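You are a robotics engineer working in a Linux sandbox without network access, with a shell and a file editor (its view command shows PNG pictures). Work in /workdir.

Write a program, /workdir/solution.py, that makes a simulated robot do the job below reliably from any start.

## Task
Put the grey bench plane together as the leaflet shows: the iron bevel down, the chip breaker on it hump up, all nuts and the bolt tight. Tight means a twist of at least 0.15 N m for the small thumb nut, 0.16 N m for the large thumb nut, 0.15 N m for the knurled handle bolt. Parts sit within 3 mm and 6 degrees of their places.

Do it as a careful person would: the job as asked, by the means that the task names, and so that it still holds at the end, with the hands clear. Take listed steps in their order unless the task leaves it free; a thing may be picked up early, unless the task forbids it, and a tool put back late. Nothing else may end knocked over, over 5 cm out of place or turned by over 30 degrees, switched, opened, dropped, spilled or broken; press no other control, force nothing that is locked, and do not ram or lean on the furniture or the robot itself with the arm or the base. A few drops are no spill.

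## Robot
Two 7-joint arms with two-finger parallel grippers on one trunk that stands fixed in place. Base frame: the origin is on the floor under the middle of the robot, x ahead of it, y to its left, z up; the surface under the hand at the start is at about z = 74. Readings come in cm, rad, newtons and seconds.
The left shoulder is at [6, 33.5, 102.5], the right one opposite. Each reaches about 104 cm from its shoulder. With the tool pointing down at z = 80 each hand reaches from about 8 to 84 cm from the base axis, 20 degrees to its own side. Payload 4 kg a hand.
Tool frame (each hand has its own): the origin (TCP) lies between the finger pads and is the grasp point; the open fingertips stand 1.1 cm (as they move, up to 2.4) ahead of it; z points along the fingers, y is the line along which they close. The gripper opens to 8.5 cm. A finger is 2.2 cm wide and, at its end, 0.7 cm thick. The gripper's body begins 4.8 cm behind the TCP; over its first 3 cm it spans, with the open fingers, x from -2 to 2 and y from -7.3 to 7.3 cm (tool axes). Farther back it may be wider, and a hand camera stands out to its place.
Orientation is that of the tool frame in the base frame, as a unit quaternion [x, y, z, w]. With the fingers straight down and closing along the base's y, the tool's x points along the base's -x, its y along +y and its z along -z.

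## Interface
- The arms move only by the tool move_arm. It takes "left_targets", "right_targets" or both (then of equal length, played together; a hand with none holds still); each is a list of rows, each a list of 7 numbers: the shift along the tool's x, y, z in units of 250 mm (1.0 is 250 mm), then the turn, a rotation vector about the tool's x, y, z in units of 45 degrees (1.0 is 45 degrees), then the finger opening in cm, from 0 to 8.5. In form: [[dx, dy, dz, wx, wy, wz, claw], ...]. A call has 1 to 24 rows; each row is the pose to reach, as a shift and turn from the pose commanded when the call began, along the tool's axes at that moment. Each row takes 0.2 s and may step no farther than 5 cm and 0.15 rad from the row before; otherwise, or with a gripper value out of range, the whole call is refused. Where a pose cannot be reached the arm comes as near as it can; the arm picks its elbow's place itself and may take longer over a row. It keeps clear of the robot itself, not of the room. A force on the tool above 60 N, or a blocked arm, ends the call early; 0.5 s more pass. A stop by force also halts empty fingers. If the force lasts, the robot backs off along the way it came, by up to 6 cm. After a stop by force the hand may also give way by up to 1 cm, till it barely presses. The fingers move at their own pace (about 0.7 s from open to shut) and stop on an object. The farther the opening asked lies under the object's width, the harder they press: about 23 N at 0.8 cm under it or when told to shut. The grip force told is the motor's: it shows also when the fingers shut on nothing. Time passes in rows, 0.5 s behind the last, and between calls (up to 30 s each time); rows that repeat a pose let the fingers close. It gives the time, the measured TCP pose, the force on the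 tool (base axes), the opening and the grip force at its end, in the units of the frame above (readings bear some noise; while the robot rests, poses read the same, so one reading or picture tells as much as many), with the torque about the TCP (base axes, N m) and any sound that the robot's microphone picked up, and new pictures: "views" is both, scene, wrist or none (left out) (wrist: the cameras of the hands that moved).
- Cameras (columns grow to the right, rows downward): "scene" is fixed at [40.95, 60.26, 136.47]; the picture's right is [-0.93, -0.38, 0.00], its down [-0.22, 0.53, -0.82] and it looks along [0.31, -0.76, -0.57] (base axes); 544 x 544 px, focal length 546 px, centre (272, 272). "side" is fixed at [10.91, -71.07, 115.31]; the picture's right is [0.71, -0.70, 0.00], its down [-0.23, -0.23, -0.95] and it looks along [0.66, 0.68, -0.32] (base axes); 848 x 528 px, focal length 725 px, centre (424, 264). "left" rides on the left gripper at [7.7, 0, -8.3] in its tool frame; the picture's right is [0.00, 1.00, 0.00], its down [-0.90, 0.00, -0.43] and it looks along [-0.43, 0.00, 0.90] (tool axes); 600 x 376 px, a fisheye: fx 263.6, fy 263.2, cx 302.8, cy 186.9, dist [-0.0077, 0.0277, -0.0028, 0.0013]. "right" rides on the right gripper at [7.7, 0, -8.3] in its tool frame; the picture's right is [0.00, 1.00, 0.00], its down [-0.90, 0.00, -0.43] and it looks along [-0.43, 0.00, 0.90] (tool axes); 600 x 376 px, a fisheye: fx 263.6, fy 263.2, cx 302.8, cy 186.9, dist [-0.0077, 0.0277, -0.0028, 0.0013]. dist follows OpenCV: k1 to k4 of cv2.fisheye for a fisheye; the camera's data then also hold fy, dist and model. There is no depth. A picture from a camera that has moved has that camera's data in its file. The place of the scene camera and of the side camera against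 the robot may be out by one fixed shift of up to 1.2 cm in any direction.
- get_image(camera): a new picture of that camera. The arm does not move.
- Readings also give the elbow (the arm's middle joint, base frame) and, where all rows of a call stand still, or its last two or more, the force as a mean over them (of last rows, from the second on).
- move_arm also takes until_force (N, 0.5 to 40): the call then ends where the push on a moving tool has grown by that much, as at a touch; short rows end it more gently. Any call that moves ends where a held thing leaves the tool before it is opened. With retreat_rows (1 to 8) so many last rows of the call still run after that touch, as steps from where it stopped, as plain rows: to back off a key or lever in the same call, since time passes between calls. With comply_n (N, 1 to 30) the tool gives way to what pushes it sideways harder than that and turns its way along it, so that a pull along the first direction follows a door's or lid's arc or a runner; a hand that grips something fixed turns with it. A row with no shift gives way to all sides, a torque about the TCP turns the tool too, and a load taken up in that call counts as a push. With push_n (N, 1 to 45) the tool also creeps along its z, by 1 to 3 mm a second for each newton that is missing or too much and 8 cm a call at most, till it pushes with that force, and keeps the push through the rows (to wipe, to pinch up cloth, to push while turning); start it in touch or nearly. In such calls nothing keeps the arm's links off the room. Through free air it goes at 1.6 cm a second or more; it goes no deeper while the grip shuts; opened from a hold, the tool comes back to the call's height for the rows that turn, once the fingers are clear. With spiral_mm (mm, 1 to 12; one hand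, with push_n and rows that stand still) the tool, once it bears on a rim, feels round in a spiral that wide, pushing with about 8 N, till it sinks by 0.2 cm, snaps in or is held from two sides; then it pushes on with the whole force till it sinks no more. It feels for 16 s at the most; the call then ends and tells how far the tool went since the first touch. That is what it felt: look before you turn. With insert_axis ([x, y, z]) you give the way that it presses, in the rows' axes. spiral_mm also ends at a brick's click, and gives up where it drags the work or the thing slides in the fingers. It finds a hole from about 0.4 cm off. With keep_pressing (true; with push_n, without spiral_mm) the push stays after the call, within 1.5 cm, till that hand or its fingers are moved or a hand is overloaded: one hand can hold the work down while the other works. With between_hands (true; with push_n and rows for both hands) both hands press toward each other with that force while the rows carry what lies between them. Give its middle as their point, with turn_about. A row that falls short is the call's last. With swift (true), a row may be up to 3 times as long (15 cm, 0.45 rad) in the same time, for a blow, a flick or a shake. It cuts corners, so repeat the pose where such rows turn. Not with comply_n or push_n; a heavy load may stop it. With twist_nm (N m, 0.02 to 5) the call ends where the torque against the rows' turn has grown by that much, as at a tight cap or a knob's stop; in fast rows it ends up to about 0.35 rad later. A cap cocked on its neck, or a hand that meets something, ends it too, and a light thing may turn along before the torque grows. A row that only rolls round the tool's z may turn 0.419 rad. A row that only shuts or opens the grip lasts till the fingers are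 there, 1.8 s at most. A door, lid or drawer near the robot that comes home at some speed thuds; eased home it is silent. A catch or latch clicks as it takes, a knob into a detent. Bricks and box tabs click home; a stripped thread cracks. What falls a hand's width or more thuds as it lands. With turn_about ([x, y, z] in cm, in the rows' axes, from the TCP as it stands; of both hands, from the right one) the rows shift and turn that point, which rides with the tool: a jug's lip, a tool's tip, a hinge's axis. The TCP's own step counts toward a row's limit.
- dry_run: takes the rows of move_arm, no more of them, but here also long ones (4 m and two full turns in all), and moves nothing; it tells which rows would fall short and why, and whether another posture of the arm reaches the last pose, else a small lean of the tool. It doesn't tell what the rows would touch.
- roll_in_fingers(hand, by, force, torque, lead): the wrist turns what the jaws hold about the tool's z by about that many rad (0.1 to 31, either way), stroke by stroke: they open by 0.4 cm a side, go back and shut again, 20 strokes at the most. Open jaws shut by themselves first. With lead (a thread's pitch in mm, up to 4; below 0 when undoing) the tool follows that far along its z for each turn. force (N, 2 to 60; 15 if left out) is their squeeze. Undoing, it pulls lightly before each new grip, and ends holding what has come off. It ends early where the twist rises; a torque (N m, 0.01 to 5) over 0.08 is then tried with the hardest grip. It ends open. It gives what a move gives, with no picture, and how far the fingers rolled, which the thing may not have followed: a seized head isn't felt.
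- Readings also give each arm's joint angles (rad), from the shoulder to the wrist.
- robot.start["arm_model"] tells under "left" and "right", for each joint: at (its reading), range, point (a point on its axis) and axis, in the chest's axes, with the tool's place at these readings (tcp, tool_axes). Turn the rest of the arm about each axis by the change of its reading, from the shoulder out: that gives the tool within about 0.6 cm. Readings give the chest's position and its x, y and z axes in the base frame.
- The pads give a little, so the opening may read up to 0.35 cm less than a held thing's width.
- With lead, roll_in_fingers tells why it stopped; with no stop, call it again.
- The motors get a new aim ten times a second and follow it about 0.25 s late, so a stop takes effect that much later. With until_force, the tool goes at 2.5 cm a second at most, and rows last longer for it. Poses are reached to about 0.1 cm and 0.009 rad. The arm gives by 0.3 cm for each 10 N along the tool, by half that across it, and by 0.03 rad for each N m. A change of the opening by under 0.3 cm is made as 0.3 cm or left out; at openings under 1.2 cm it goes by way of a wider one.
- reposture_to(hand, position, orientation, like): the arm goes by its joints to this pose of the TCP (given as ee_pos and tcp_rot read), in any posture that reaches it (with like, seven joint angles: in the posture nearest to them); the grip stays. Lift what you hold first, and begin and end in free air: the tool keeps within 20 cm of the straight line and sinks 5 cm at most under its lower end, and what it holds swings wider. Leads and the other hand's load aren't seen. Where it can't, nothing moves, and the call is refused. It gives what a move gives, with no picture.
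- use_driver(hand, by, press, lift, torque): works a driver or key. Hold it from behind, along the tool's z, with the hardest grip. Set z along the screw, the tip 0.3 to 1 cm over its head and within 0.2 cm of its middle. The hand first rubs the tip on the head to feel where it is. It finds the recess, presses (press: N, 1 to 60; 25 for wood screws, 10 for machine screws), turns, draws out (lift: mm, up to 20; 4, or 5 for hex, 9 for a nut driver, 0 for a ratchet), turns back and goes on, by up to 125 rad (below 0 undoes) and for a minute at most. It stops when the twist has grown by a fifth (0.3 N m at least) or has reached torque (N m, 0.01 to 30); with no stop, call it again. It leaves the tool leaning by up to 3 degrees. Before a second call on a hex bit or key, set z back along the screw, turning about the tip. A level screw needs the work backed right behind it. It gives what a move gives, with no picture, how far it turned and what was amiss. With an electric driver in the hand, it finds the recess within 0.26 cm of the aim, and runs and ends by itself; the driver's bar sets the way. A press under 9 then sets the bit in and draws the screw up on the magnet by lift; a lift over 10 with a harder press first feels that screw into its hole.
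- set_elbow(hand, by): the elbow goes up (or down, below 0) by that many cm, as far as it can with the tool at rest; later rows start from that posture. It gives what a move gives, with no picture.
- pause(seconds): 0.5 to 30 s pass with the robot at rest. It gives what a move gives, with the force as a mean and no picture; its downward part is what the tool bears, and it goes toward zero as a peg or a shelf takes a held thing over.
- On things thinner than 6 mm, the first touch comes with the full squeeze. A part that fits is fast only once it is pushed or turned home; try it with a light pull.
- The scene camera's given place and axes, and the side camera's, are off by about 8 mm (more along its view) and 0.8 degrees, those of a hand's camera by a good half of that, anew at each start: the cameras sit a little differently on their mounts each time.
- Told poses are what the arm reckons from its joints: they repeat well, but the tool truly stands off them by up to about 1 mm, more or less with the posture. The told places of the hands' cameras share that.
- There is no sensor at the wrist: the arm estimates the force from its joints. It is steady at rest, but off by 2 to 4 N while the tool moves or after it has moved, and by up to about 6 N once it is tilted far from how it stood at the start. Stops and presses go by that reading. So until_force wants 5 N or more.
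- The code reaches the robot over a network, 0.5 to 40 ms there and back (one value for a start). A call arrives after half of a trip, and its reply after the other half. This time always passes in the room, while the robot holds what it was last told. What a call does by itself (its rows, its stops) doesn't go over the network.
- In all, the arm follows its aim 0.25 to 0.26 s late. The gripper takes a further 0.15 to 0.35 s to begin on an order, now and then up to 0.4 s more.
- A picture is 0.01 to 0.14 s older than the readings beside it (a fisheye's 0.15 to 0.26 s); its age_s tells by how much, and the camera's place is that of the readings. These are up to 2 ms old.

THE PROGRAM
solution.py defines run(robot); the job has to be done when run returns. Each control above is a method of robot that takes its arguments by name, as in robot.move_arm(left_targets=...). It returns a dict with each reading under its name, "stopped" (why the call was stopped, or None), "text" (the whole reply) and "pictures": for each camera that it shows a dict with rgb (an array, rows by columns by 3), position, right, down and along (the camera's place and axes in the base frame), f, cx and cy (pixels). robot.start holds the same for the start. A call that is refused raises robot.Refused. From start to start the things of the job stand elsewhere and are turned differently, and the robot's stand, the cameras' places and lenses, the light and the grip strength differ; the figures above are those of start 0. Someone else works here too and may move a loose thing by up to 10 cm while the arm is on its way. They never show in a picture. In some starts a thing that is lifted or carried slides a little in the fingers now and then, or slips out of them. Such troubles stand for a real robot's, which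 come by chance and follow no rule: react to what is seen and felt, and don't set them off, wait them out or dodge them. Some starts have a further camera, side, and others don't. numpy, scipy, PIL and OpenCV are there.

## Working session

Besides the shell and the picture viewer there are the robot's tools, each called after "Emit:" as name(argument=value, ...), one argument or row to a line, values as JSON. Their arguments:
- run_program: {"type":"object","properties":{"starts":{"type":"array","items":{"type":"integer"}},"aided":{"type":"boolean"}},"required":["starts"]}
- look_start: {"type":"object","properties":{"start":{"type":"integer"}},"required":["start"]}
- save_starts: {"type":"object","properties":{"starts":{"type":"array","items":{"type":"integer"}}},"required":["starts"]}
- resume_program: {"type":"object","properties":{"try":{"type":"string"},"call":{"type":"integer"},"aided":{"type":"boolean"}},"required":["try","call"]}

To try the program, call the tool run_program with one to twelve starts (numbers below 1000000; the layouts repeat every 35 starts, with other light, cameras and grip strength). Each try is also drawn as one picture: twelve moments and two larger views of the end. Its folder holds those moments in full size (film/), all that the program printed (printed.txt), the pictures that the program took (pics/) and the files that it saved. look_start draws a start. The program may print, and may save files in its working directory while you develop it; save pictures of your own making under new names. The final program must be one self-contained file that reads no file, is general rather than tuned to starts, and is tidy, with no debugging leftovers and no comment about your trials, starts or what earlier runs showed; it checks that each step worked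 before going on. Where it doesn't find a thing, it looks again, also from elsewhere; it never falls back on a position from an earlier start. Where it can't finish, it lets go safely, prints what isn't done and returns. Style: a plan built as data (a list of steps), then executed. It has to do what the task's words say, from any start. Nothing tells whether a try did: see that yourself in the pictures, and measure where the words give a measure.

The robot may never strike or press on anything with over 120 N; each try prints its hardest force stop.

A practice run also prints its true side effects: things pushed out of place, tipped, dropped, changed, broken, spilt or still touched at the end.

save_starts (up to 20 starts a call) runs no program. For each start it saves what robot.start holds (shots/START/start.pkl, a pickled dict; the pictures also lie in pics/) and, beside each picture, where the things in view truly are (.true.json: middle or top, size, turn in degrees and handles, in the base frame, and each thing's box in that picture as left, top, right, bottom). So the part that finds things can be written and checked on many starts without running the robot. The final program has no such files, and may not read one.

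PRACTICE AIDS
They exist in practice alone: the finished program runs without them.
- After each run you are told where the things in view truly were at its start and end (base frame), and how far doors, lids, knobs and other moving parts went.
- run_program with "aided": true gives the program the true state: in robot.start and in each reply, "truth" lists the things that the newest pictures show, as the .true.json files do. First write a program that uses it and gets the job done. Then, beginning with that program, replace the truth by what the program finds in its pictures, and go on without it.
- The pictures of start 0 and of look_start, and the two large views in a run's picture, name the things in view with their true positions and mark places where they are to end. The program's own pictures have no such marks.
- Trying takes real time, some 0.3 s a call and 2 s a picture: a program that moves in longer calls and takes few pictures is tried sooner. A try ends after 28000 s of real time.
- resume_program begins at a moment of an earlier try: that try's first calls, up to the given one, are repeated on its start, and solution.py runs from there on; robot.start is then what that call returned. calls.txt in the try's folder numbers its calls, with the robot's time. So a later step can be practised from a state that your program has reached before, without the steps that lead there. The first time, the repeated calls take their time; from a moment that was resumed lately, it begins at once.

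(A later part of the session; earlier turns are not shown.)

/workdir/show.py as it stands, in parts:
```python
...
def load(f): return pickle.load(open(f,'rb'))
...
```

Emit:
run_program(
  starts=[53,69,62,49,50,37,63,58,54,68],
)

```text
start 53: the program ran to its end; ended at 70 s after 48 calls; force stops 0; side effects: none; picture: runs/017_start53/film.png
truly, at the start (base frame, cm): grey plane body middle [62.2, 2.9, 77.6], turned -74.0 degrees; plane frog middle [54.5, -21.8, 75.2], turned -90.0 degrees; plane handle middle [49.5, 5.7, 79.7], turned 2.0 degrees; new plane iron middle [74.0, 30.2, 75.7], turned -90.0 degrees; blued chip breaker middle [65.0, 30.1, 75.9], turned -90.0 degrees; brass lever cap middle [55.5, 31.6, 76.0], turned -90.0 degrees; steel knob ring middle [76.8, 4.0, 74.4], turned 114.0 degrees; plane knob middle [73.6, -10.3, 75.6], turned 145.0 degrees; small thumb nut middle [50.7, 21.3, 74.9], turned -130.0 degrees; knurled handle bolt middle [76.0, -28.5, 81.2], turned -90.0 degrees; large thumb nut middle [50.5, -4.9, 74.7], turned -60.0 degrees; small thumb nut middle [50.8, -11.0, 74.9], turned 61.0 degrees
truly, at the end (base frame, cm): grey plane body middle [62.2, 2.9, 77.6], turned -74.0 degrees; plane frog middle [54.5, -21.8, 75.2], turned -90.0 degrees; plane handle middle [49.5, 5.7, 79.7], turned 2.0 degrees; new plane iron middle [74.0, 30.2, 75.7], turned -90.0 degrees; blued chip breaker middle [65.0, 30.1, 75.9], turned -90.0 degrees; brass lever cap middle [55.5, 31.6, 76.0], turned -90.0 degrees; steel knob ring middle [76.8, 4.0, 74.4], turned 114.0 degrees; plane knob middle [73.6, -10.3, 75.6], turned 145.0 degrees; small thumb nut middle [50.7, 21.3, 74.9], turned -130.0 degrees; knurled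 handle bolt middle [76.0, -28.5, 81.2], turned -90.0 degrees; large thumb nut middle [50.5, -4.9, 74.7], turned -60.0 degrees; small thumb nut middle [50.8, -11.0, 74.9], turned 61.0 degrees; wide chip breaker middle [57.0, -49.0, 75.6], turned -90.0 degrees
[ 0.716  0.691  0.014  0.878 -0.012  1.576 -1.576] 18.2
[ 0.672  0.689 -0.091  0.887  0.056  1.567 -1.611] 17.4
6441 97

start 69: the program ran to its end; ended at 66 s after 47 calls; force stops 0; side effects: none; picture: runs/017_start69/film.png
truly, at the start (base frame, cm): grey plane body middle [48.9, 20.1, 77.6], turned -11.0 degrees; plane frog middle [39.5, -11.8, 75.2], turned -90.0 degrees; plane handle middle [44.3, 13.5, 77.6], turned -161.0 degrees; new plane iron middle [59.0, 40.2, 75.7], turned -90.0 degrees; blued chip breaker middle [50.0, 40.1, 75.9], turned -90.0 degrees; brass lever cap middle [42.8, 38.3, 76.0], turned -90.0 degrees; steel knob ring middle [45.4, 5.9, 74.4], turned -82.0 degrees; plane knob middle [75.3, -17.1, 76.6], turned 60.0 degrees; small thumb nut middle [54.7, 0.0, 74.9], turned 7.0 degrees; knurled handle bolt middle [61.0, -18.5, 81.2], turned -90.0 degrees; large thumb nut middle [69.1, 32.7, 74.7], turned -109.0 degrees; small thumb nut middle [67.2, 16.0, 74.9], turned -4.0 degrees; wide chip breaker middle [42.0, -39.0, 75.6], turned -90.0 degrees
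truly, at the end (base frame, cm): grey plane body middle [48.9, 20.1, 77.6], turned -11.0 degrees; plane frog middle [39.5, -11.8, 75.2], turned -90.0 degrees; plane handle middle [44.3, 13.5, 77.6], turned -161.0 degrees; new plane iron middle [59.0, 40.2, 75.7], turned -90.0 degrees; blued chip breaker middle [50.0, 40.1, 75.9], turned -90.0 degrees; brass lever cap middle [42.8, 38.3, 76.0], turned -90.0 degrees; steel knob ring middle [45.4, 5.9, 74.4], turned -82.0 degrees; plane knob middle [75.3, -17.1, 76.6], turned 60.0 degrees; small thumb nut middle [54.7, 0.0, 74.9], turned 7.0 degrees; knurled handle bolt middle [61.0, -18.5, 81.2], turned -90.0 degrees; large thumb nut middle [69.1, 32.7, 74.7], turned -109.0 degrees; small thumb nut middle [67.2, 16.0, 74.9], turned -4.0 degrees; wide chip breaker middle [42.0, -39.0, 75.6], turned -90.0 degrees; narrow chip breaker middle [51.0, -39.0, 75.6], turned -90.0 degrees; medium chip breaker middle [60.0, -39.0, 75.6], turned -90.0 degrees
[ 0.873  0.695  0.391  0.899 -0.251  1.585 -1.436] 19.1
[ 0.791  0.691  0.197  0.883 -0.127  1.58  -1.51 ] 19.3
6336 89

start 62: the program ran to its end; ended at 70 s after 48 calls; force stops 0; side effects: none; picture: runs/017_start62/film.png
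truly, at the start (base frame, cm): grey plane body middle [55.1, 6.0, 77.6], turned -95.0 degrees; plane frog middle [44.5, -21.8, 75.2], turned -90.0 degrees; plane handle middle [43.1, -6.8, 80.5], turned 126.0 degrees; new plane iron middle [64.0, 30.2, 75.7], turned -90.0 degrees; blued chip breaker middle [55.0, 30.1, 75.9], turned -90.0 degrees; brass lever cap middle [46.0, 29.7, 76.0], turned -90.0 degrees; steel knob ring middle [42.8, -6.7, 74.4], turned -102.0 degrees; plane knob middle [66.1, -35.6, 76.6], turned 82.0 degrees; small thumb nut middle [75.1, 4.9, 74.9], turned 75.0 degrees; knurled handle bolt middle [66.0, -28.5, 81.2], turned -90.0 degrees; large thumb nut middle [45.8, 11.2, 74.7], turned -25.0 degrees; small thumb nut middle [69.4, 2.2, 74.9], turned 109.0 degrees
truly, at the end (base frame, cm): grey plane body middle [55.1, 6.0, 77.6], turned -95.0 degrees; plane frog middle [44.5, -21.8, 75.2], turned -90.0 degrees; plane handle middle [43.1, -6.8, 80.5], turned 126.0 degrees; new plane iron middle [64.0, 30.2, 75.7], turned -90.0 degrees; blued chip breaker middle [55.0, 30.1, 75.9], turned -90.0 degrees; brass lever cap middle [46.0, 29.7, 76.0], turned -90.0 degrees; steel knob ring middle [42.8, -6.7, 74.4], turned -102.0 degrees; plane knob middle [66.1, -35.6, 76.6], turned 82.0 degrees; small thumb nut middle [75.1, 4.9, 74.9], turned 75.0 degrees; knurled handle bolt middle [66.0, -28.5, 81.2], turned -90.0 degrees; large thumb nut middle [45.8, 11.2, 74.7], turned -25.0 degrees; small thumb nut middle [69.4, 2.2, 74.9], turned 109.0 degrees; wide chip breaker middle [47.0, -49.0, 75.6], turned -90.0 degrees; narrow chip breaker middle [56.0, -49.0, 75.6], turned -90.0 degrees; plane leaflet middle [89.3, 2.4, 87.3], turned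 -92.0 degrees; medium chip breaker middle [65.0, -49.0, 75.6], turned -90.0 degrees
[ 0.63   0.7   -0.194  0.876  0.124  1.578 -1.648] 17.2
[ 0.744  0.684  0.086  0.89  -0.058  1.567 -1.552] 16.4
6391 106

start 49: the program crashed; ended at 16 s after 13 calls; force stops 0; side effects: none; picture: runs/017_start49/film.png
truly, at the start (base frame, cm): grey plane body middle [50.2, -3.1, 77.6], turned -102.0 degrees; plane frog middle [39.5, -26.8, 75.2], turned -90.0 degrees; plane handle middle [53.3, -21.6, 80.5], turned -179.0 degrees; new plane iron middle [59.0, 25.2, 75.7], turned -90.0 degrees; blued chip breaker middle [50.0, 25.1, 75.9], turned -90.0 degrees; brass lever cap middle [40.7, 24.8, 76.0], turned -85.0 degrees; steel knob ring middle [64.9, -18.8, 74.4], turned -113.0 degrees; plane knob middle [66.0, -3.1, 76.6], turned -141.0 degrees; small thumb nut middle [64.0, 4.1, 74.9], turned 0.0 degrees; knurled handle bolt middle [61.0, -33.5, 81.2], turned -90.0 degrees; large thumb nut middle [41.1, 33.5, 74.7], turned -94.0 degrees; small thumb nut middle [39.8, -14.8, 74.9], turned 178.0 degrees; narrow chip breaker middle [51.0, -54.0, 75.6], turned -90.0 degrees; medium chip breaker middle [60.0, -54.0, 75.6], turned -90.0 degrees; wide chip breaker middle [42.0, -54.0, 75.6], turned -90.0 degrees
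truly, at the end (base frame, cm): grey plane body middle [50.2, -3.1, 77.6], turned -102.0 degrees; plane frog middle [39.5, -26.8, 75.2], turned -90.0 degrees; plane handle middle [53.3, -21.6, 80.5], turned -179.0 degrees; new plane iron middle [59.0, 25.2, 75.7], turned -90.0 degrees; blued chip breaker middle [50.0, 25.1, 75.9], turned -90.0 degrees; brass lever cap middle [40.7, 24.8, 76.0], turned -85.0 degrees; steel knob ring middle [64.9, -18.8, 74.4], turned -113.0 degrees; plane knob middle [66.0, -3.1, 76.6], turned -141.0 degrees; small thumb nut middle [64.0, 4.1, 74.9], turned 0.0 degrees; knurled handle bolt middle [61.0, -33.5, 81.2], turned -90.0 degrees; large thumb nut middle [41.1, 33.5, 74.7], turned -94.0 degrees; small thumb nut middle [39.8, -14.8, 74.9], turned 178.0 degrees; wide chip breaker middle [42.0, -54.0, 75.6], turned -90.0 degrees; narrow chip breaker middle [51.0, -54.0, 75.6], turned -90.0 degrees; medium chip breaker middle [60.0, -54.0, 75.6], turned -90.0 degrees
short 40 35
short 62 32
short 62 8
Traceback (most recent call last):
  File "solution.py", line 694, in run
    g=shift(x,y*A.side,104)@yawed(yaw*A.side)@turn(Y*tilt*DEG); A.line(g); A.look()
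                                                                ~~~~~~^^^
  File "solution.py", line 569, in line
    return self.follow(self.between(self.aim, goal, stride), **options)
           ~~~~~~~~~~~^^^^^^^^^^^^^^^^^^^^^^^^^^^^^^^^^^^^^^^^^^^^^^^^^
  File "solution.py", line 556, in follow
    self.note(self.robot.move_arm(**{f"{self.hand}_targets": rows}, **options))
              ~~~~~~~~~~~~~~~~~~~^^^^^^^^^^^^^^^^^^^^^^^^^^^^^^^^^^^^^^^^^^^^^
Refused: row 1 steps farther than a row can; nothing moved

start 50: the program ran to its end; ended at 68 s after 48 calls; force stops 0; side effects: none; picture: runs/017_start50/film.png
truly, at the start (base frame, cm): grey plane body middle [64.2, -9.8, 77.6], turned 75.0 degrees; plane frog middle [49.5, -31.8, 75.2], turned -90.0 degrees; plane handle middle [47.6, -4.3, 79.7], turned 4.0 degrees; new plane iron middle [69.0, 20.2, 75.7], turned -90.0 degrees; blued chip breaker middle [60.0, 20.1, 75.9], turned -90.0 degrees; brass lever cap middle [53.3, 19.7, 76.0], turned -91.0 degrees; steel knob ring middle [78.4, -28.3, 74.4], turned 57.0 degrees; plane knob middle [88.8, -28.4, 76.6], turned -16.0 degrees; small thumb nut middle [45.2, 13.9, 74.9], turned -127.0 degrees; knurled handle bolt middle [71.0, -38.5, 81.2], turned -90.0 degrees; large thumb nut middle [53.4, -19.6, 74.7], turned -37.0 degrees; small thumb nut middle [56.1, -32.2, 74.9], turned -49.0 degrees; wide chip breaker middle [52.0, -59.0, 75.6], turned -90.0 degrees
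truly, at the end (base frame, cm): grey plane body middle [64.2, -9.8, 77.6], turned 75.0 degrees; plane frog middle [49.5, -31.8, 75.2], turned -90.0 degrees; plane handle middle [47.6, -4.3, 79.7], turned 4.0 degrees; new plane iron middle [69.0, 20.2, 75.7], turned -90.0 degrees; blued chip breaker middle [60.0, 20.1, 75.9], turned -90.0 degrees; brass lever cap middle [53.3, 19.7, 76.0], turned -91.0 degrees; steel knob ring middle [78.4, -28.3, 74.4], turned 57.0 degrees; plane knob middle [88.8, -28.4, 76.6], turned -16.0 degrees; small thumb nut middle [45.2, 13.9, 74.9], turned -127.0 degrees; knurled handle bolt middle [71.0, -38.5, 81.2], turned -90.0 degrees; large thumb nut middle [53.4, -19.6, 74.7], turned -37.0 degrees; small thumb nut middle [56.1, -32.2, 74.9], turned -49.0 degrees; wide chip breaker middle [52.0, -59.0, 75.6], turned -90.0 degrees; narrow chip breaker middle [61.0, -59.0, 75.6], turned -90.0 degrees
[ 0.548  0.723 -0.405  0.869  0.262  1.592 -1.726] 17.8
[ 0.77   0.686  0.141  0.888 -0.089  1.574 -1.527] 18.2
6332 89

start 37: the program ran to its end; ended at 69 s after 48 calls; force stops 0; side effects: none; picture: runs/017_start37/film.png
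truly, at the start (base frame, cm): grey plane body middle [47.5, -3.7, 77.6], turned -104.0 degrees; plane frog middle [39.5, -31.8, 75.2], turned -90.0 degrees; plane handle middle [68.3, -33.2, 79.7], turned -16.0 degrees; new plane iron middle [59.0, 20.2, 75.7], turned -90.0 degrees; blued chip breaker middle [50.0, 20.1, 75.9], turned -90.0 degrees; brass lever cap middle [42.0, 18.3, 76.0], turned -91.0 degrees; steel knob ring middle [30.5, -31.4, 74.4], turned 87.0 degrees; plane knob middle [65.0, -10.9, 76.6], turned 38.0 degrees; small thumb nut middle [34.7, -8.7, 74.9], turned 106.0 degrees; knurled handle bolt middle [61.0, -38.5, 81.2], turned -90.0 degrees; large thumb nut middle [63.1, -1.9, 74.7], turned 172.0 degrees; small thumb nut middle [47.5, -26.7, 74.9], turned -28.0 degrees; wide chip breaker middle [42.0, -59.0, 75.6], turned -90.0 degrees; narrow chip breaker middle [51.0, -59.0, 75.6], turned -90.0 degrees; medium chip breaker middle [60.0, -59.0, 75.6], turned -90.0 degrees
truly, at the end (base frame, cm): grey plane body middle [47.5, -3.7, 77.6], turned -104.0 degrees; plane frog middle [39.5, -31.8, 75.2], turned -90.0 degrees; plane handle middle [68.3, -33.2, 79.7], turned -16.0 degrees; new plane iron middle [59.0, 20.2, 75.7], turned -90.0 degrees; blued chip breaker middle [50.0, 20.1, 75.9], turned -90.0 degrees; brass lever cap middle [42.0, 18.3, 76.0], turned -91.0 degrees; steel knob ring middle [30.5, -31.4, 74.4], turned 87.0 degrees; plane knob middle [65.0, -10.9, 76.6], turned 38.0 degrees; small thumb nut middle [34.7, -8.7, 74.9], turned 106.0 degrees; knurled handle bolt middle [61.0, -38.5, 81.2], turned -90.0 degrees; large thumb nut middle [63.1, -1.9, 74.7], turned 172.0 degrees; small thumb nut middle [47.5,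 -26.7, 74.9], turned -28.0 degrees; wide chip breaker middle [42.0, -59.0, 75.6], turned -90.0 degrees; narrow chip breaker middle [51.0, -59.0, 75.6], turned -90.0 degrees; plane leaflet middle [85.5, -9.1, 87.3], turned -88.0 degrees; medium chip breaker middle [60.0, -59.0, 75.6], turned -90.0 degrees
short 50 -5
[ 3.06  -0.883  1.545  1.358  0.899  1.719 -1.478] 34.5
[ 0.806  0.688  0.223  0.89  -0.138  1.576 -1.508] 33.5
6390 102

start 63: the program ran to its end; ended at 71 s after 48 calls; force stops 0; side effects: none; picture: runs/017_start63/film.png
truly, at the start (base frame, cm): grey plane body middle [76.7, 12.1, 77.6], turned 88.0 degrees; plane frog middle [49.5, -21.8, 75.2], turned -90.0 degrees; plane handle middle [54.8, -37.6, 79.7], turned -46.0 degrees; new plane iron middle [69.0, 30.2, 75.7], turned -90.0 degrees; blued chip breaker middle [60.7, 30.1, 75.9], turned -90.0 degrees; brass lever cap middle [51.0, 29.7, 76.0], turned -90.0 degrees; steel knob ring middle [54.3, 10.2, 74.4], turned -157.0 degrees; plane knob middle [75.2, -35.9, 76.6], turned 93.0 degrees; small thumb nut middle [72.9, -14.2, 74.9], turned 158.0 degrees; knurled handle bolt middle [71.0, -28.5, 81.2], turned -90.0 degrees; large thumb nut middle [58.2, -1.9, 74.7], turned -46.0 degrees; small thumb nut middle [55.4, -11.4, 74.9], turned -164.0 degrees
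truly, at the end (base frame, cm): grey plane body middle [76.7, 12.1, 77.6], turned 88.0 degrees; plane frog middle [49.5, -21.8, 75.2], turned -90.0 degrees; plane handle middle [54.8, -37.6, 79.7], turned -46.0 degrees; new plane iron middle [69.0, 30.2, 75.7], turned -90.0 degrees; blued chip breaker middle [60.7, 30.1, 75.9], turned -90.0 degrees; brass lever cap middle [51.0, 29.7, 76.0], turned -90.0 degrees; steel knob ring middle [54.3, 10.2, 74.4], turned -157.0 degrees; plane knob middle [75.2, -35.9, 76.6], turned 93.0 degrees; small thumb nut middle [72.9, -14.2, 74.9], turned 158.0 degrees; knurled handle bolt middle [71.0, -28.5, 81.2], turned -90.0 degrees; large thumb nut middle [58.2, -1.9, 74.7], turned -46.0 degrees; small thumb nut middle [55.4, -11.4, 74.9], turned -164.0 degrees; wide chip breaker middle [52.0, -49.0, 75.6], turned -90.0 degrees; narrow chip breaker middle [61.0, -49.0, 75.6], turned -90.0 degrees
[ 0.707  0.686 -0.005  0.888  0.002  1.566 -1.587] 19.5
[ 0.674  0.691 -0.087  0.883  0.056  1.569 -1.613] 18.6
6440 94

start 58: the program ran to its end; ended at 70 s after 48 calls; force stops 0; side effects: none; picture: runs/017_start58/film.png
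truly, at the start (base frame, cm): grey plane body middle [68.4, 14.6, 77.6], turned 88.0 degrees; plane frog middle [39.5, -31.8, 75.2], turned -90.0 degrees; plane handle middle [41.8, 6.0, 79.7], turned -70.0 degrees; new plane iron middle [59.0, 20.2, 75.7], turned -90.0 degrees; blued chip breaker middle [50.0, 20.1, 75.9], turned -90.0 degrees; brass lever cap middle [41.9, 18.4, 76.0], turned -87.0 degrees; steel knob ring middle [36.3, -21.4, 74.4], turned 172.0 degrees; plane knob middle [72.6, -34.9, 76.6], turned 82.0 degrees; small thumb nut middle [56.0, -12.7, 74.9], turned -30.0 degrees; knurled handle bolt middle [61.0, -38.5, 81.2], turned -90.0 degrees; large thumb nut middle [34.8, -15.6, 74.7], turned -129.0 degrees; small thumb nut middle [49.5, -0.2, 74.9], turned -101.0 degrees; plane leaflet middle [84.4, -5.5, 87.3], turned -92.0 degrees
truly, at the end (base frame, cm): grey plane body middle [68.4, 14.6, 77.6], turned 88.0 degrees; plane frog middle [39.5, -31.8, 75.2], turned -90.0 degrees; plane handle middle [41.8, 6.0, 79.7], turned -70.0 degrees; new plane iron middle [59.0, 20.2, 75.7], turned -90.0 degrees; blued chip breaker middle [50.0, 20.1, 75.9], turned -90.0 degrees; brass lever cap middle [41.9, 18.4, 76.0], turned -87.0 degrees; steel knob ring middle [36.3, -21.4, 74.4], turned 172.0 degrees; plane knob middle [72.6, -34.9, 76.6], turned 82.0 degrees; small thumb nut middle [56.0, -12.7, 74.9], turned -30.0 degrees; knurled handle bolt middle [61.0, -38.5, 81.2], turned -90.0 degrees; large thumb nut middle [34.8, -15.6, 74.7], turned -129.0 degrees; small thumb nut middle [49.5, -0.2, 74.9], turned -101.0 degrees; wide chip breaker middle [42.0, -59.0, 75.6], turned -90.0 degrees; narrow chip breaker middle [51.0, -59.0,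 75.6], turned -90.0 degrees; plane leaflet middle [84.4, -5.5, 87.3], turned -92.0 degrees; medium chip breaker middle [60.0, -59.0, 75.6], turned -90.0 degrees
[ 0.585  0.712 -0.309  0.871  0.199  1.585 -1.695] 24.9
[ 0.731  0.688  0.052  0.885 -0.037  1.571 -1.557] 24.1
6392 103

start 54: the program ran to its end; ended at 68 s after 48 calls; force stops 0; side effects: none; picture: runs/017_start54/film.png
truly, at the start (base frame, cm): grey plane body middle [56.9, -4.8, 77.6], turned -92.0 degrees; plane frog middle [44.5, -31.8, 75.2], turned -90.0 degrees; plane handle middle [76.7, -48.6, 79.7], turned -103.0 degrees; new plane iron middle [64.0, 20.2, 75.7], turned -90.0 degrees; blued chip breaker middle [55.0, 20.1, 75.9], turned -90.0 degrees; brass lever cap middle [45.9, 18.3, 76.0], turned -91.0 degrees; steel knob ring middle [60.7, -45.5, 74.4], turned 154.0 degrees; plane knob middle [75.1, -22.2, 76.6], turned 120.0 degrees; small thumb nut middle [47.4, -1.8, 74.9], turned -52.0 degrees; knurled handle bolt middle [66.0, -38.5, 81.2], turned -90.0 degrees; large thumb nut middle [42.0, -15.0, 74.7], turned -87.0 degrees; small thumb nut middle [48.9, -12.4, 74.9], turned 106.0 degrees; wide chip breaker middle [47.0, -59.0, 75.6], turned -90.0 degrees; narrow chip breaker middle [56.0, -59.0, 75.6], turned -90.0 degrees
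truly, at the end (base frame, cm): grey plane body middle [56.9, -4.8, 77.6], turned -92.0 degrees; plane frog middle [44.5, -31.8, 75.2], turned -90.0 degrees; plane handle middle [76.7, -48.6, 79.7], turned -103.0 degrees; new plane iron middle [64.0, 20.2, 75.7], turned -90.0 degrees; blued chip breaker middle [55.0, 20.1, 75.9], turned -90.0 degrees; brass lever cap middle [45.9, 18.3, 76.0], turned -91.0 degrees; steel knob ring middle [60.7, -45.5, 74.4], turned 154.0 degrees; plane knob middle [75.1, -22.2, 76.6], turned 120.0 degrees; small thumb nut middle [47.4, -1.8, 74.9], turned -52.0 degrees; knurled handle bolt middle [66.0, -38.5, 81.2], turned -90.0 degrees; large thumb nut middle [42.0, -15.0, 74.7], turned -87.0 degrees; small thumb nut middle [48.9, -12.4, 74.9], turned 106.0 degrees; wide chip breaker middle [47.0, -59.0, 75.6], turned -90.0 degrees; narrow chip breaker middle [56.0, -59.0, 75.6], turned -90.0 degrees
[ 0.517  0.735 -0.49   0.869  0.319  1.602 -1.756] 17.1
[ 0.747  0.688  0.091  0.885 -0.061  1.573 -1.548] 18.3
6336 89

start 68: the program ran to its end; ended at 67 s after 47 calls; force stops 0; side effects: none; picture: runs/017_start68/film.png
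truly, at the start (base frame, cm): grey plane body middle [46.7, 11.4, 77.6], turned -179.0 degrees; plane frog middle [39.5, -16.8, 75.2], turned -90.0 degrees; plane handle middle [64.9, 10.6, 79.7], turned 95.0 degrees; new plane iron middle [59.0, 35.2, 75.7], turned -90.0 degrees; blued chip breaker middle [50.0, 35.1, 75.9], turned -90.0 degrees; brass lever cap middle [41.0, 34.7, 76.0], turned -90.0 degrees; steel knob ring middle [56.0, -7.3, 74.4], turned 80.0 degrees; plane knob middle [69.9, -26.7, 76.6], turned 5.0 degrees; small thumb nut middle [53.7, 18.0, 74.9], turned 15.0 degrees; knurled handle bolt middle [61.0, -23.5, 81.2], turned -90.0 degrees; large thumb nut middle [43.5, 3.0, 74.7], turned 131.0 degrees; small thumb nut middle [34.9, 25.9, 74.9], turned -71.0 degrees; plane leaflet middle [81.2, 17.0, 87.3], turned -80.0 degrees; wide chip breaker middle [42.0, -44.0, 75.6], turned -90.0 degrees; narrow chip breaker middle [51.0, -44.0, 75.6], turned -90.0 degrees
truly, at the end (base frame, cm): grey plane body middle [46.7, 11.4, 77.6], turned -179.0 degrees; plane frog middle [39.5, -16.8, 75.2], turned -90.0 degrees; plane handle middle [64.9, 10.6, 79.7], turned 95.0 degrees; new plane iron middle [59.0, 35.2, 75.7], turned -90.0 degrees; blued chip breaker middle [50.0, 35.1, 75.9], turned -90.0 degrees; brass lever cap middle [41.0, 34.7, 76.0], turned -90.0 degrees; steel knob ring middle [56.0, -7.3, 74.4], turned 80.0 degrees; plane knob middle [69.9, -26.7, 76.6], turned 5.0 degrees; small thumb nut middle [53.7, 18.0, 74.9], turned 15.0 degrees; knurled handle bolt middle [61.0, -23.5, 81.2], turned -90.0 degrees; large thumb nut middle [43.5, 3.0, 74.7], turned 131.0 degrees; small thumb nut middle [34.9, 25.9, 74.9], turned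 -71.0 degrees; wide chip breaker middle [42.0, -44.0, 75.6], turned -90.0 degrees; narrow chip breaker middle [51.0, -44.0, 75.6], turned -90.0 degrees; medium chip breaker middle [60.0, -44.0, 75.6], turned -90.0 degrees; plane leaflet middle [81.2, 17.0, 87.3], turned -80.0 degrees
[ 0.613  0.7   -0.241  0.883  0.157  1.571 -1.67 ] 22.0
[ 0.819  0.693  0.26   0.885 -0.166  1.585 -1.492] 22.3
6392 99
```

```bash
cd /workdir
grep -h SHORT -A3 runs/00*/printed.txt | cut -c1-400 | head -12; grep -h refused runs/00*/printed.txt | cut -c1-250 | head -5; python3 -c "
import pickle,numpy as np
for s in range(35):
    d=pickle.load(open(f'shots/{s}/start.pkl','rb'))
    if s%3==2: print(s,np.round(d['left_joint angles'],1),np.round(d['left_ee_pos']),np.round(d['right_joint angles'],1),np.round(d['right_ee_pos']))
print(d['arm_model']['left'])
for n in (1,2,3): print(pickle.load(open(f'runs/017_start49/v00{n}.pkl','rb'))[1]['right_joint angles'])
print(list(pickle.load(open(f'runs/017_start49/v00{n}.pkl','rb'))[1]))
import cv2
ims=[pickle.load(open(f'runs/017_start69/v{n:03d}.pkl','rb'))[0]['rgb'][...,::-1] for n in (1,2,3,4,5,6,8,9,10,11,12,13)]
cv2.imwrite('/tmp/a.png',np.vstack([np.hstack(ims[i:i+3]) for i in range(0,12,3)]))
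"
```

```text
SHORT [38.60847676  5.         77.50582387] [38.59  4.96 79.27] [-2.82880643e-03  8.51072071e-04 -1.07996425e-05] 0]]
body4 err [0.   0.   0.05] [ 0.    -0.001 -0.   ] F [ 0.6 -6.4  1.3] post [36.87  1.6   2.71] j [2.138, 1.655, 1.717, 2.697]
skip body (135, 40, 25) 20.47770599979965 1.932944592020352 -2.36358825560305
SHORT [52.         19.55512968 96.        ] [39.68  6.2  96.11] [ 1.43547515  0.23418248 -0.2508041 ] 0]]
SHORT [52.         19.55512968 84.76313125] [40.31  6.67 95.53] [0. 0. 0.] 0]]
body6 err [-0.01 -0.01 -0.01] [ 0.001 -0.     0.001] F [ 0.4 -5.4  0.8] post [24.28  1.64  2.81] j [2.534, 1.813, 2.049, 2.89]
body7 err [ 0.03  0.08 -0.01] [-0.002 -0.003 -0.006] F [ 0.5 -0.4 -1.1] post [65.49  1.43 -0.45] j [0.949, 0.545, 1.497, -0.789]
toe0 err [-0.03 -0.04  0.  ] [ 0.001 -0.004 -0.006] F [ 1.1 -0.9  1.7] post [38.78  0.3  -1.44] j [2.061, 1.3, 0.529, -1.747]
--
SHORT [46.88932897  3.25386568 78.33456081] [47.07  3.39 80.  ] [-0.00768235  0.00085158  0.59942225] 0]]
heel2 err [0. 0. 0.] [ 0.001  0.    -0.001] F [ 1.8 -4.3  2.1] post [29.34  1.34 -2.33] j [2.346, -0.609, -1.007, -3.054]
rack0 err [-0.08 -0.03 -0.08] [ 0.    -0.004 -0.   ] F [ 1.2 -1.4  0.4] post [35.84  0.16 -0.38] j [2.138, -1.44, -1.602, 1.71]
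refused frog (225, 40, 22) it found no way there; nothing moved
2 [ 0.4  0.4 -0.3  1.2  0.1  1.6  2.5] [ 45.   7. 111.] [ 0.4  0.6  0.9  1.3 -0.5  1.4 -2.6] [ 57. -40. 101.]
5 [-0.6  0.5 -1.5  1.5  0.5  1.6  2.3] [ 41.  21. 110.] [-0.3  0.3 -0.9  1.5  0.2  1.5  2.6] [ 42. -19. 110.]
8 [ 0.1  0.6 -0.6  1.2  0.3  1.4  2.5] [ 53.  12. 102.] [-0.6  0.6 -1.3  1.6  0.6  1.4  2.5] [ 47. -27. 102.]
11 [-0.4  0.4 -0.8  1.5  0.3  1.3  2.7] [ 48.  26. 103.] [-0.1  0.5 -0.7  1.4  0.4  1.3  2.5] [ 52. -17. 101.]
14 [-0.1  0.3 -0.7  1.5  0.2  1.4  2.5] [ 43.  15. 107.] [-0.5  0.4 -1.3  1.5  0.4  1.5  2.4] [ 41. -20. 108.]
17 [ 0.   0.3 -0.6  1.4  0.2  1.5  2.5] [ 44.  14. 109.] [-0.7  0.6 -1.3  1.5  0.5  1.4  2.5] [ 47. -27. 104.]
20 [-0.2  0.3 -0.9  1.5  0.3  1.5  2.5] [ 43.  17. 109.] [ 2.2 -0.5  1.4  1.6  0.4  1.6  2.4] [ 39. -24. 111.]
23 [-0.2  0.5 -0.7  1.5  0.3  1.3  2.6] [ 50.  21. 102.] [-0.6  0.4 -1.3  1.5  0.3  1.5  2.4] [ 41. -21. 110.]
26 [-0.3  0.5 -0.7  1.5  0.3  1.3  2.7] [ 51.  26. 101.] [-0.2  0.5 -0.9  1.3  0.4  1.5  2.5] [ 51. -19. 105.]
29 [-0.2  0.5 -0.7  1.4  0.3  1.3  2.6] [ 50.  20. 102.] [-0.4  0.5 -0.9  1.5  0.4  1.3  2.5] [ 49. -22. 101.]
32 [-0.1  0.6 -0.7  1.4  0.4  1.3  2.5] [ 52.  17. 101.] [-0.7  0.3 -1.4  1.6  0.3  1.5  2.5] [ 40. -23. 111.]
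{'at': [0.12584, 0.33004, 0.58242, 1.44723, -0.18186, 1.41791, -2.68257], 'range': [[-3.05433, 3.05433], [-2.19911, 2.19911], [-3.05433, 3.05433], [0.03491, 2.53073], [-3.05433, 3.05433], [-2.04204, 2.04204], [-3.05433, 3.05433]], 'point': [[6.0, 33.0, -12.84], [6.07, 33.53, 0.0], [12.91, 33.31, 19.9], [19.94, 31.88, 39.69], [38.67, 40.45, 36.41], [48.06, 45.07, 34.8], [48.08, 45.05, 18.05]], 'axis': [[0.0, 0.0, -1.0], [0.1255, 0.9921, 0.0], [0.3216, -0.0407, 0.946], [-0.4114, 0.8939, 0.1783], [0.886, 0.4381, -0.1521], [-0.4433, 0.8964, -0.0005], [0.0004, -0.0003, -1.0]], 'slides': [False, False, False, False, False, False, False], 'tcp': [48.08, 45.04, 3.85], 'tool_axes': [[-1.0, -0.0003, -0.0004], [-0.0003, 1.0, -0.0003], [0.0004, -0.0003, -1.0]]}
[-0.719, 1.183, -2.121, 1.625, 1.098, 2.051, 3.065]
[-0.719, 1.182, -2.121, 1.627, 1.096, 2.049, 3.061]
[-0.717, 1.182, -2.122, 1.641, 1.101, 2.04, 3.061]
['stopped', 'time_s', 'left_ee_pos', 'left_tcp_rot', 'left_contact_force', 'left_mean force', 'left_ft_torque', 'left_finger_gap', 'left_finger_force', 'left_joint angles', 'left_elbow', 'right_ee_pos', 'right_tcp_rot', 'right_contact_force', 'right_mean force', 'right_ft_torque', 'right_finger_gap', 'right_finger_force', 'right_joint angles', 'right_elbow', 'chest position', 'chest axes']
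```

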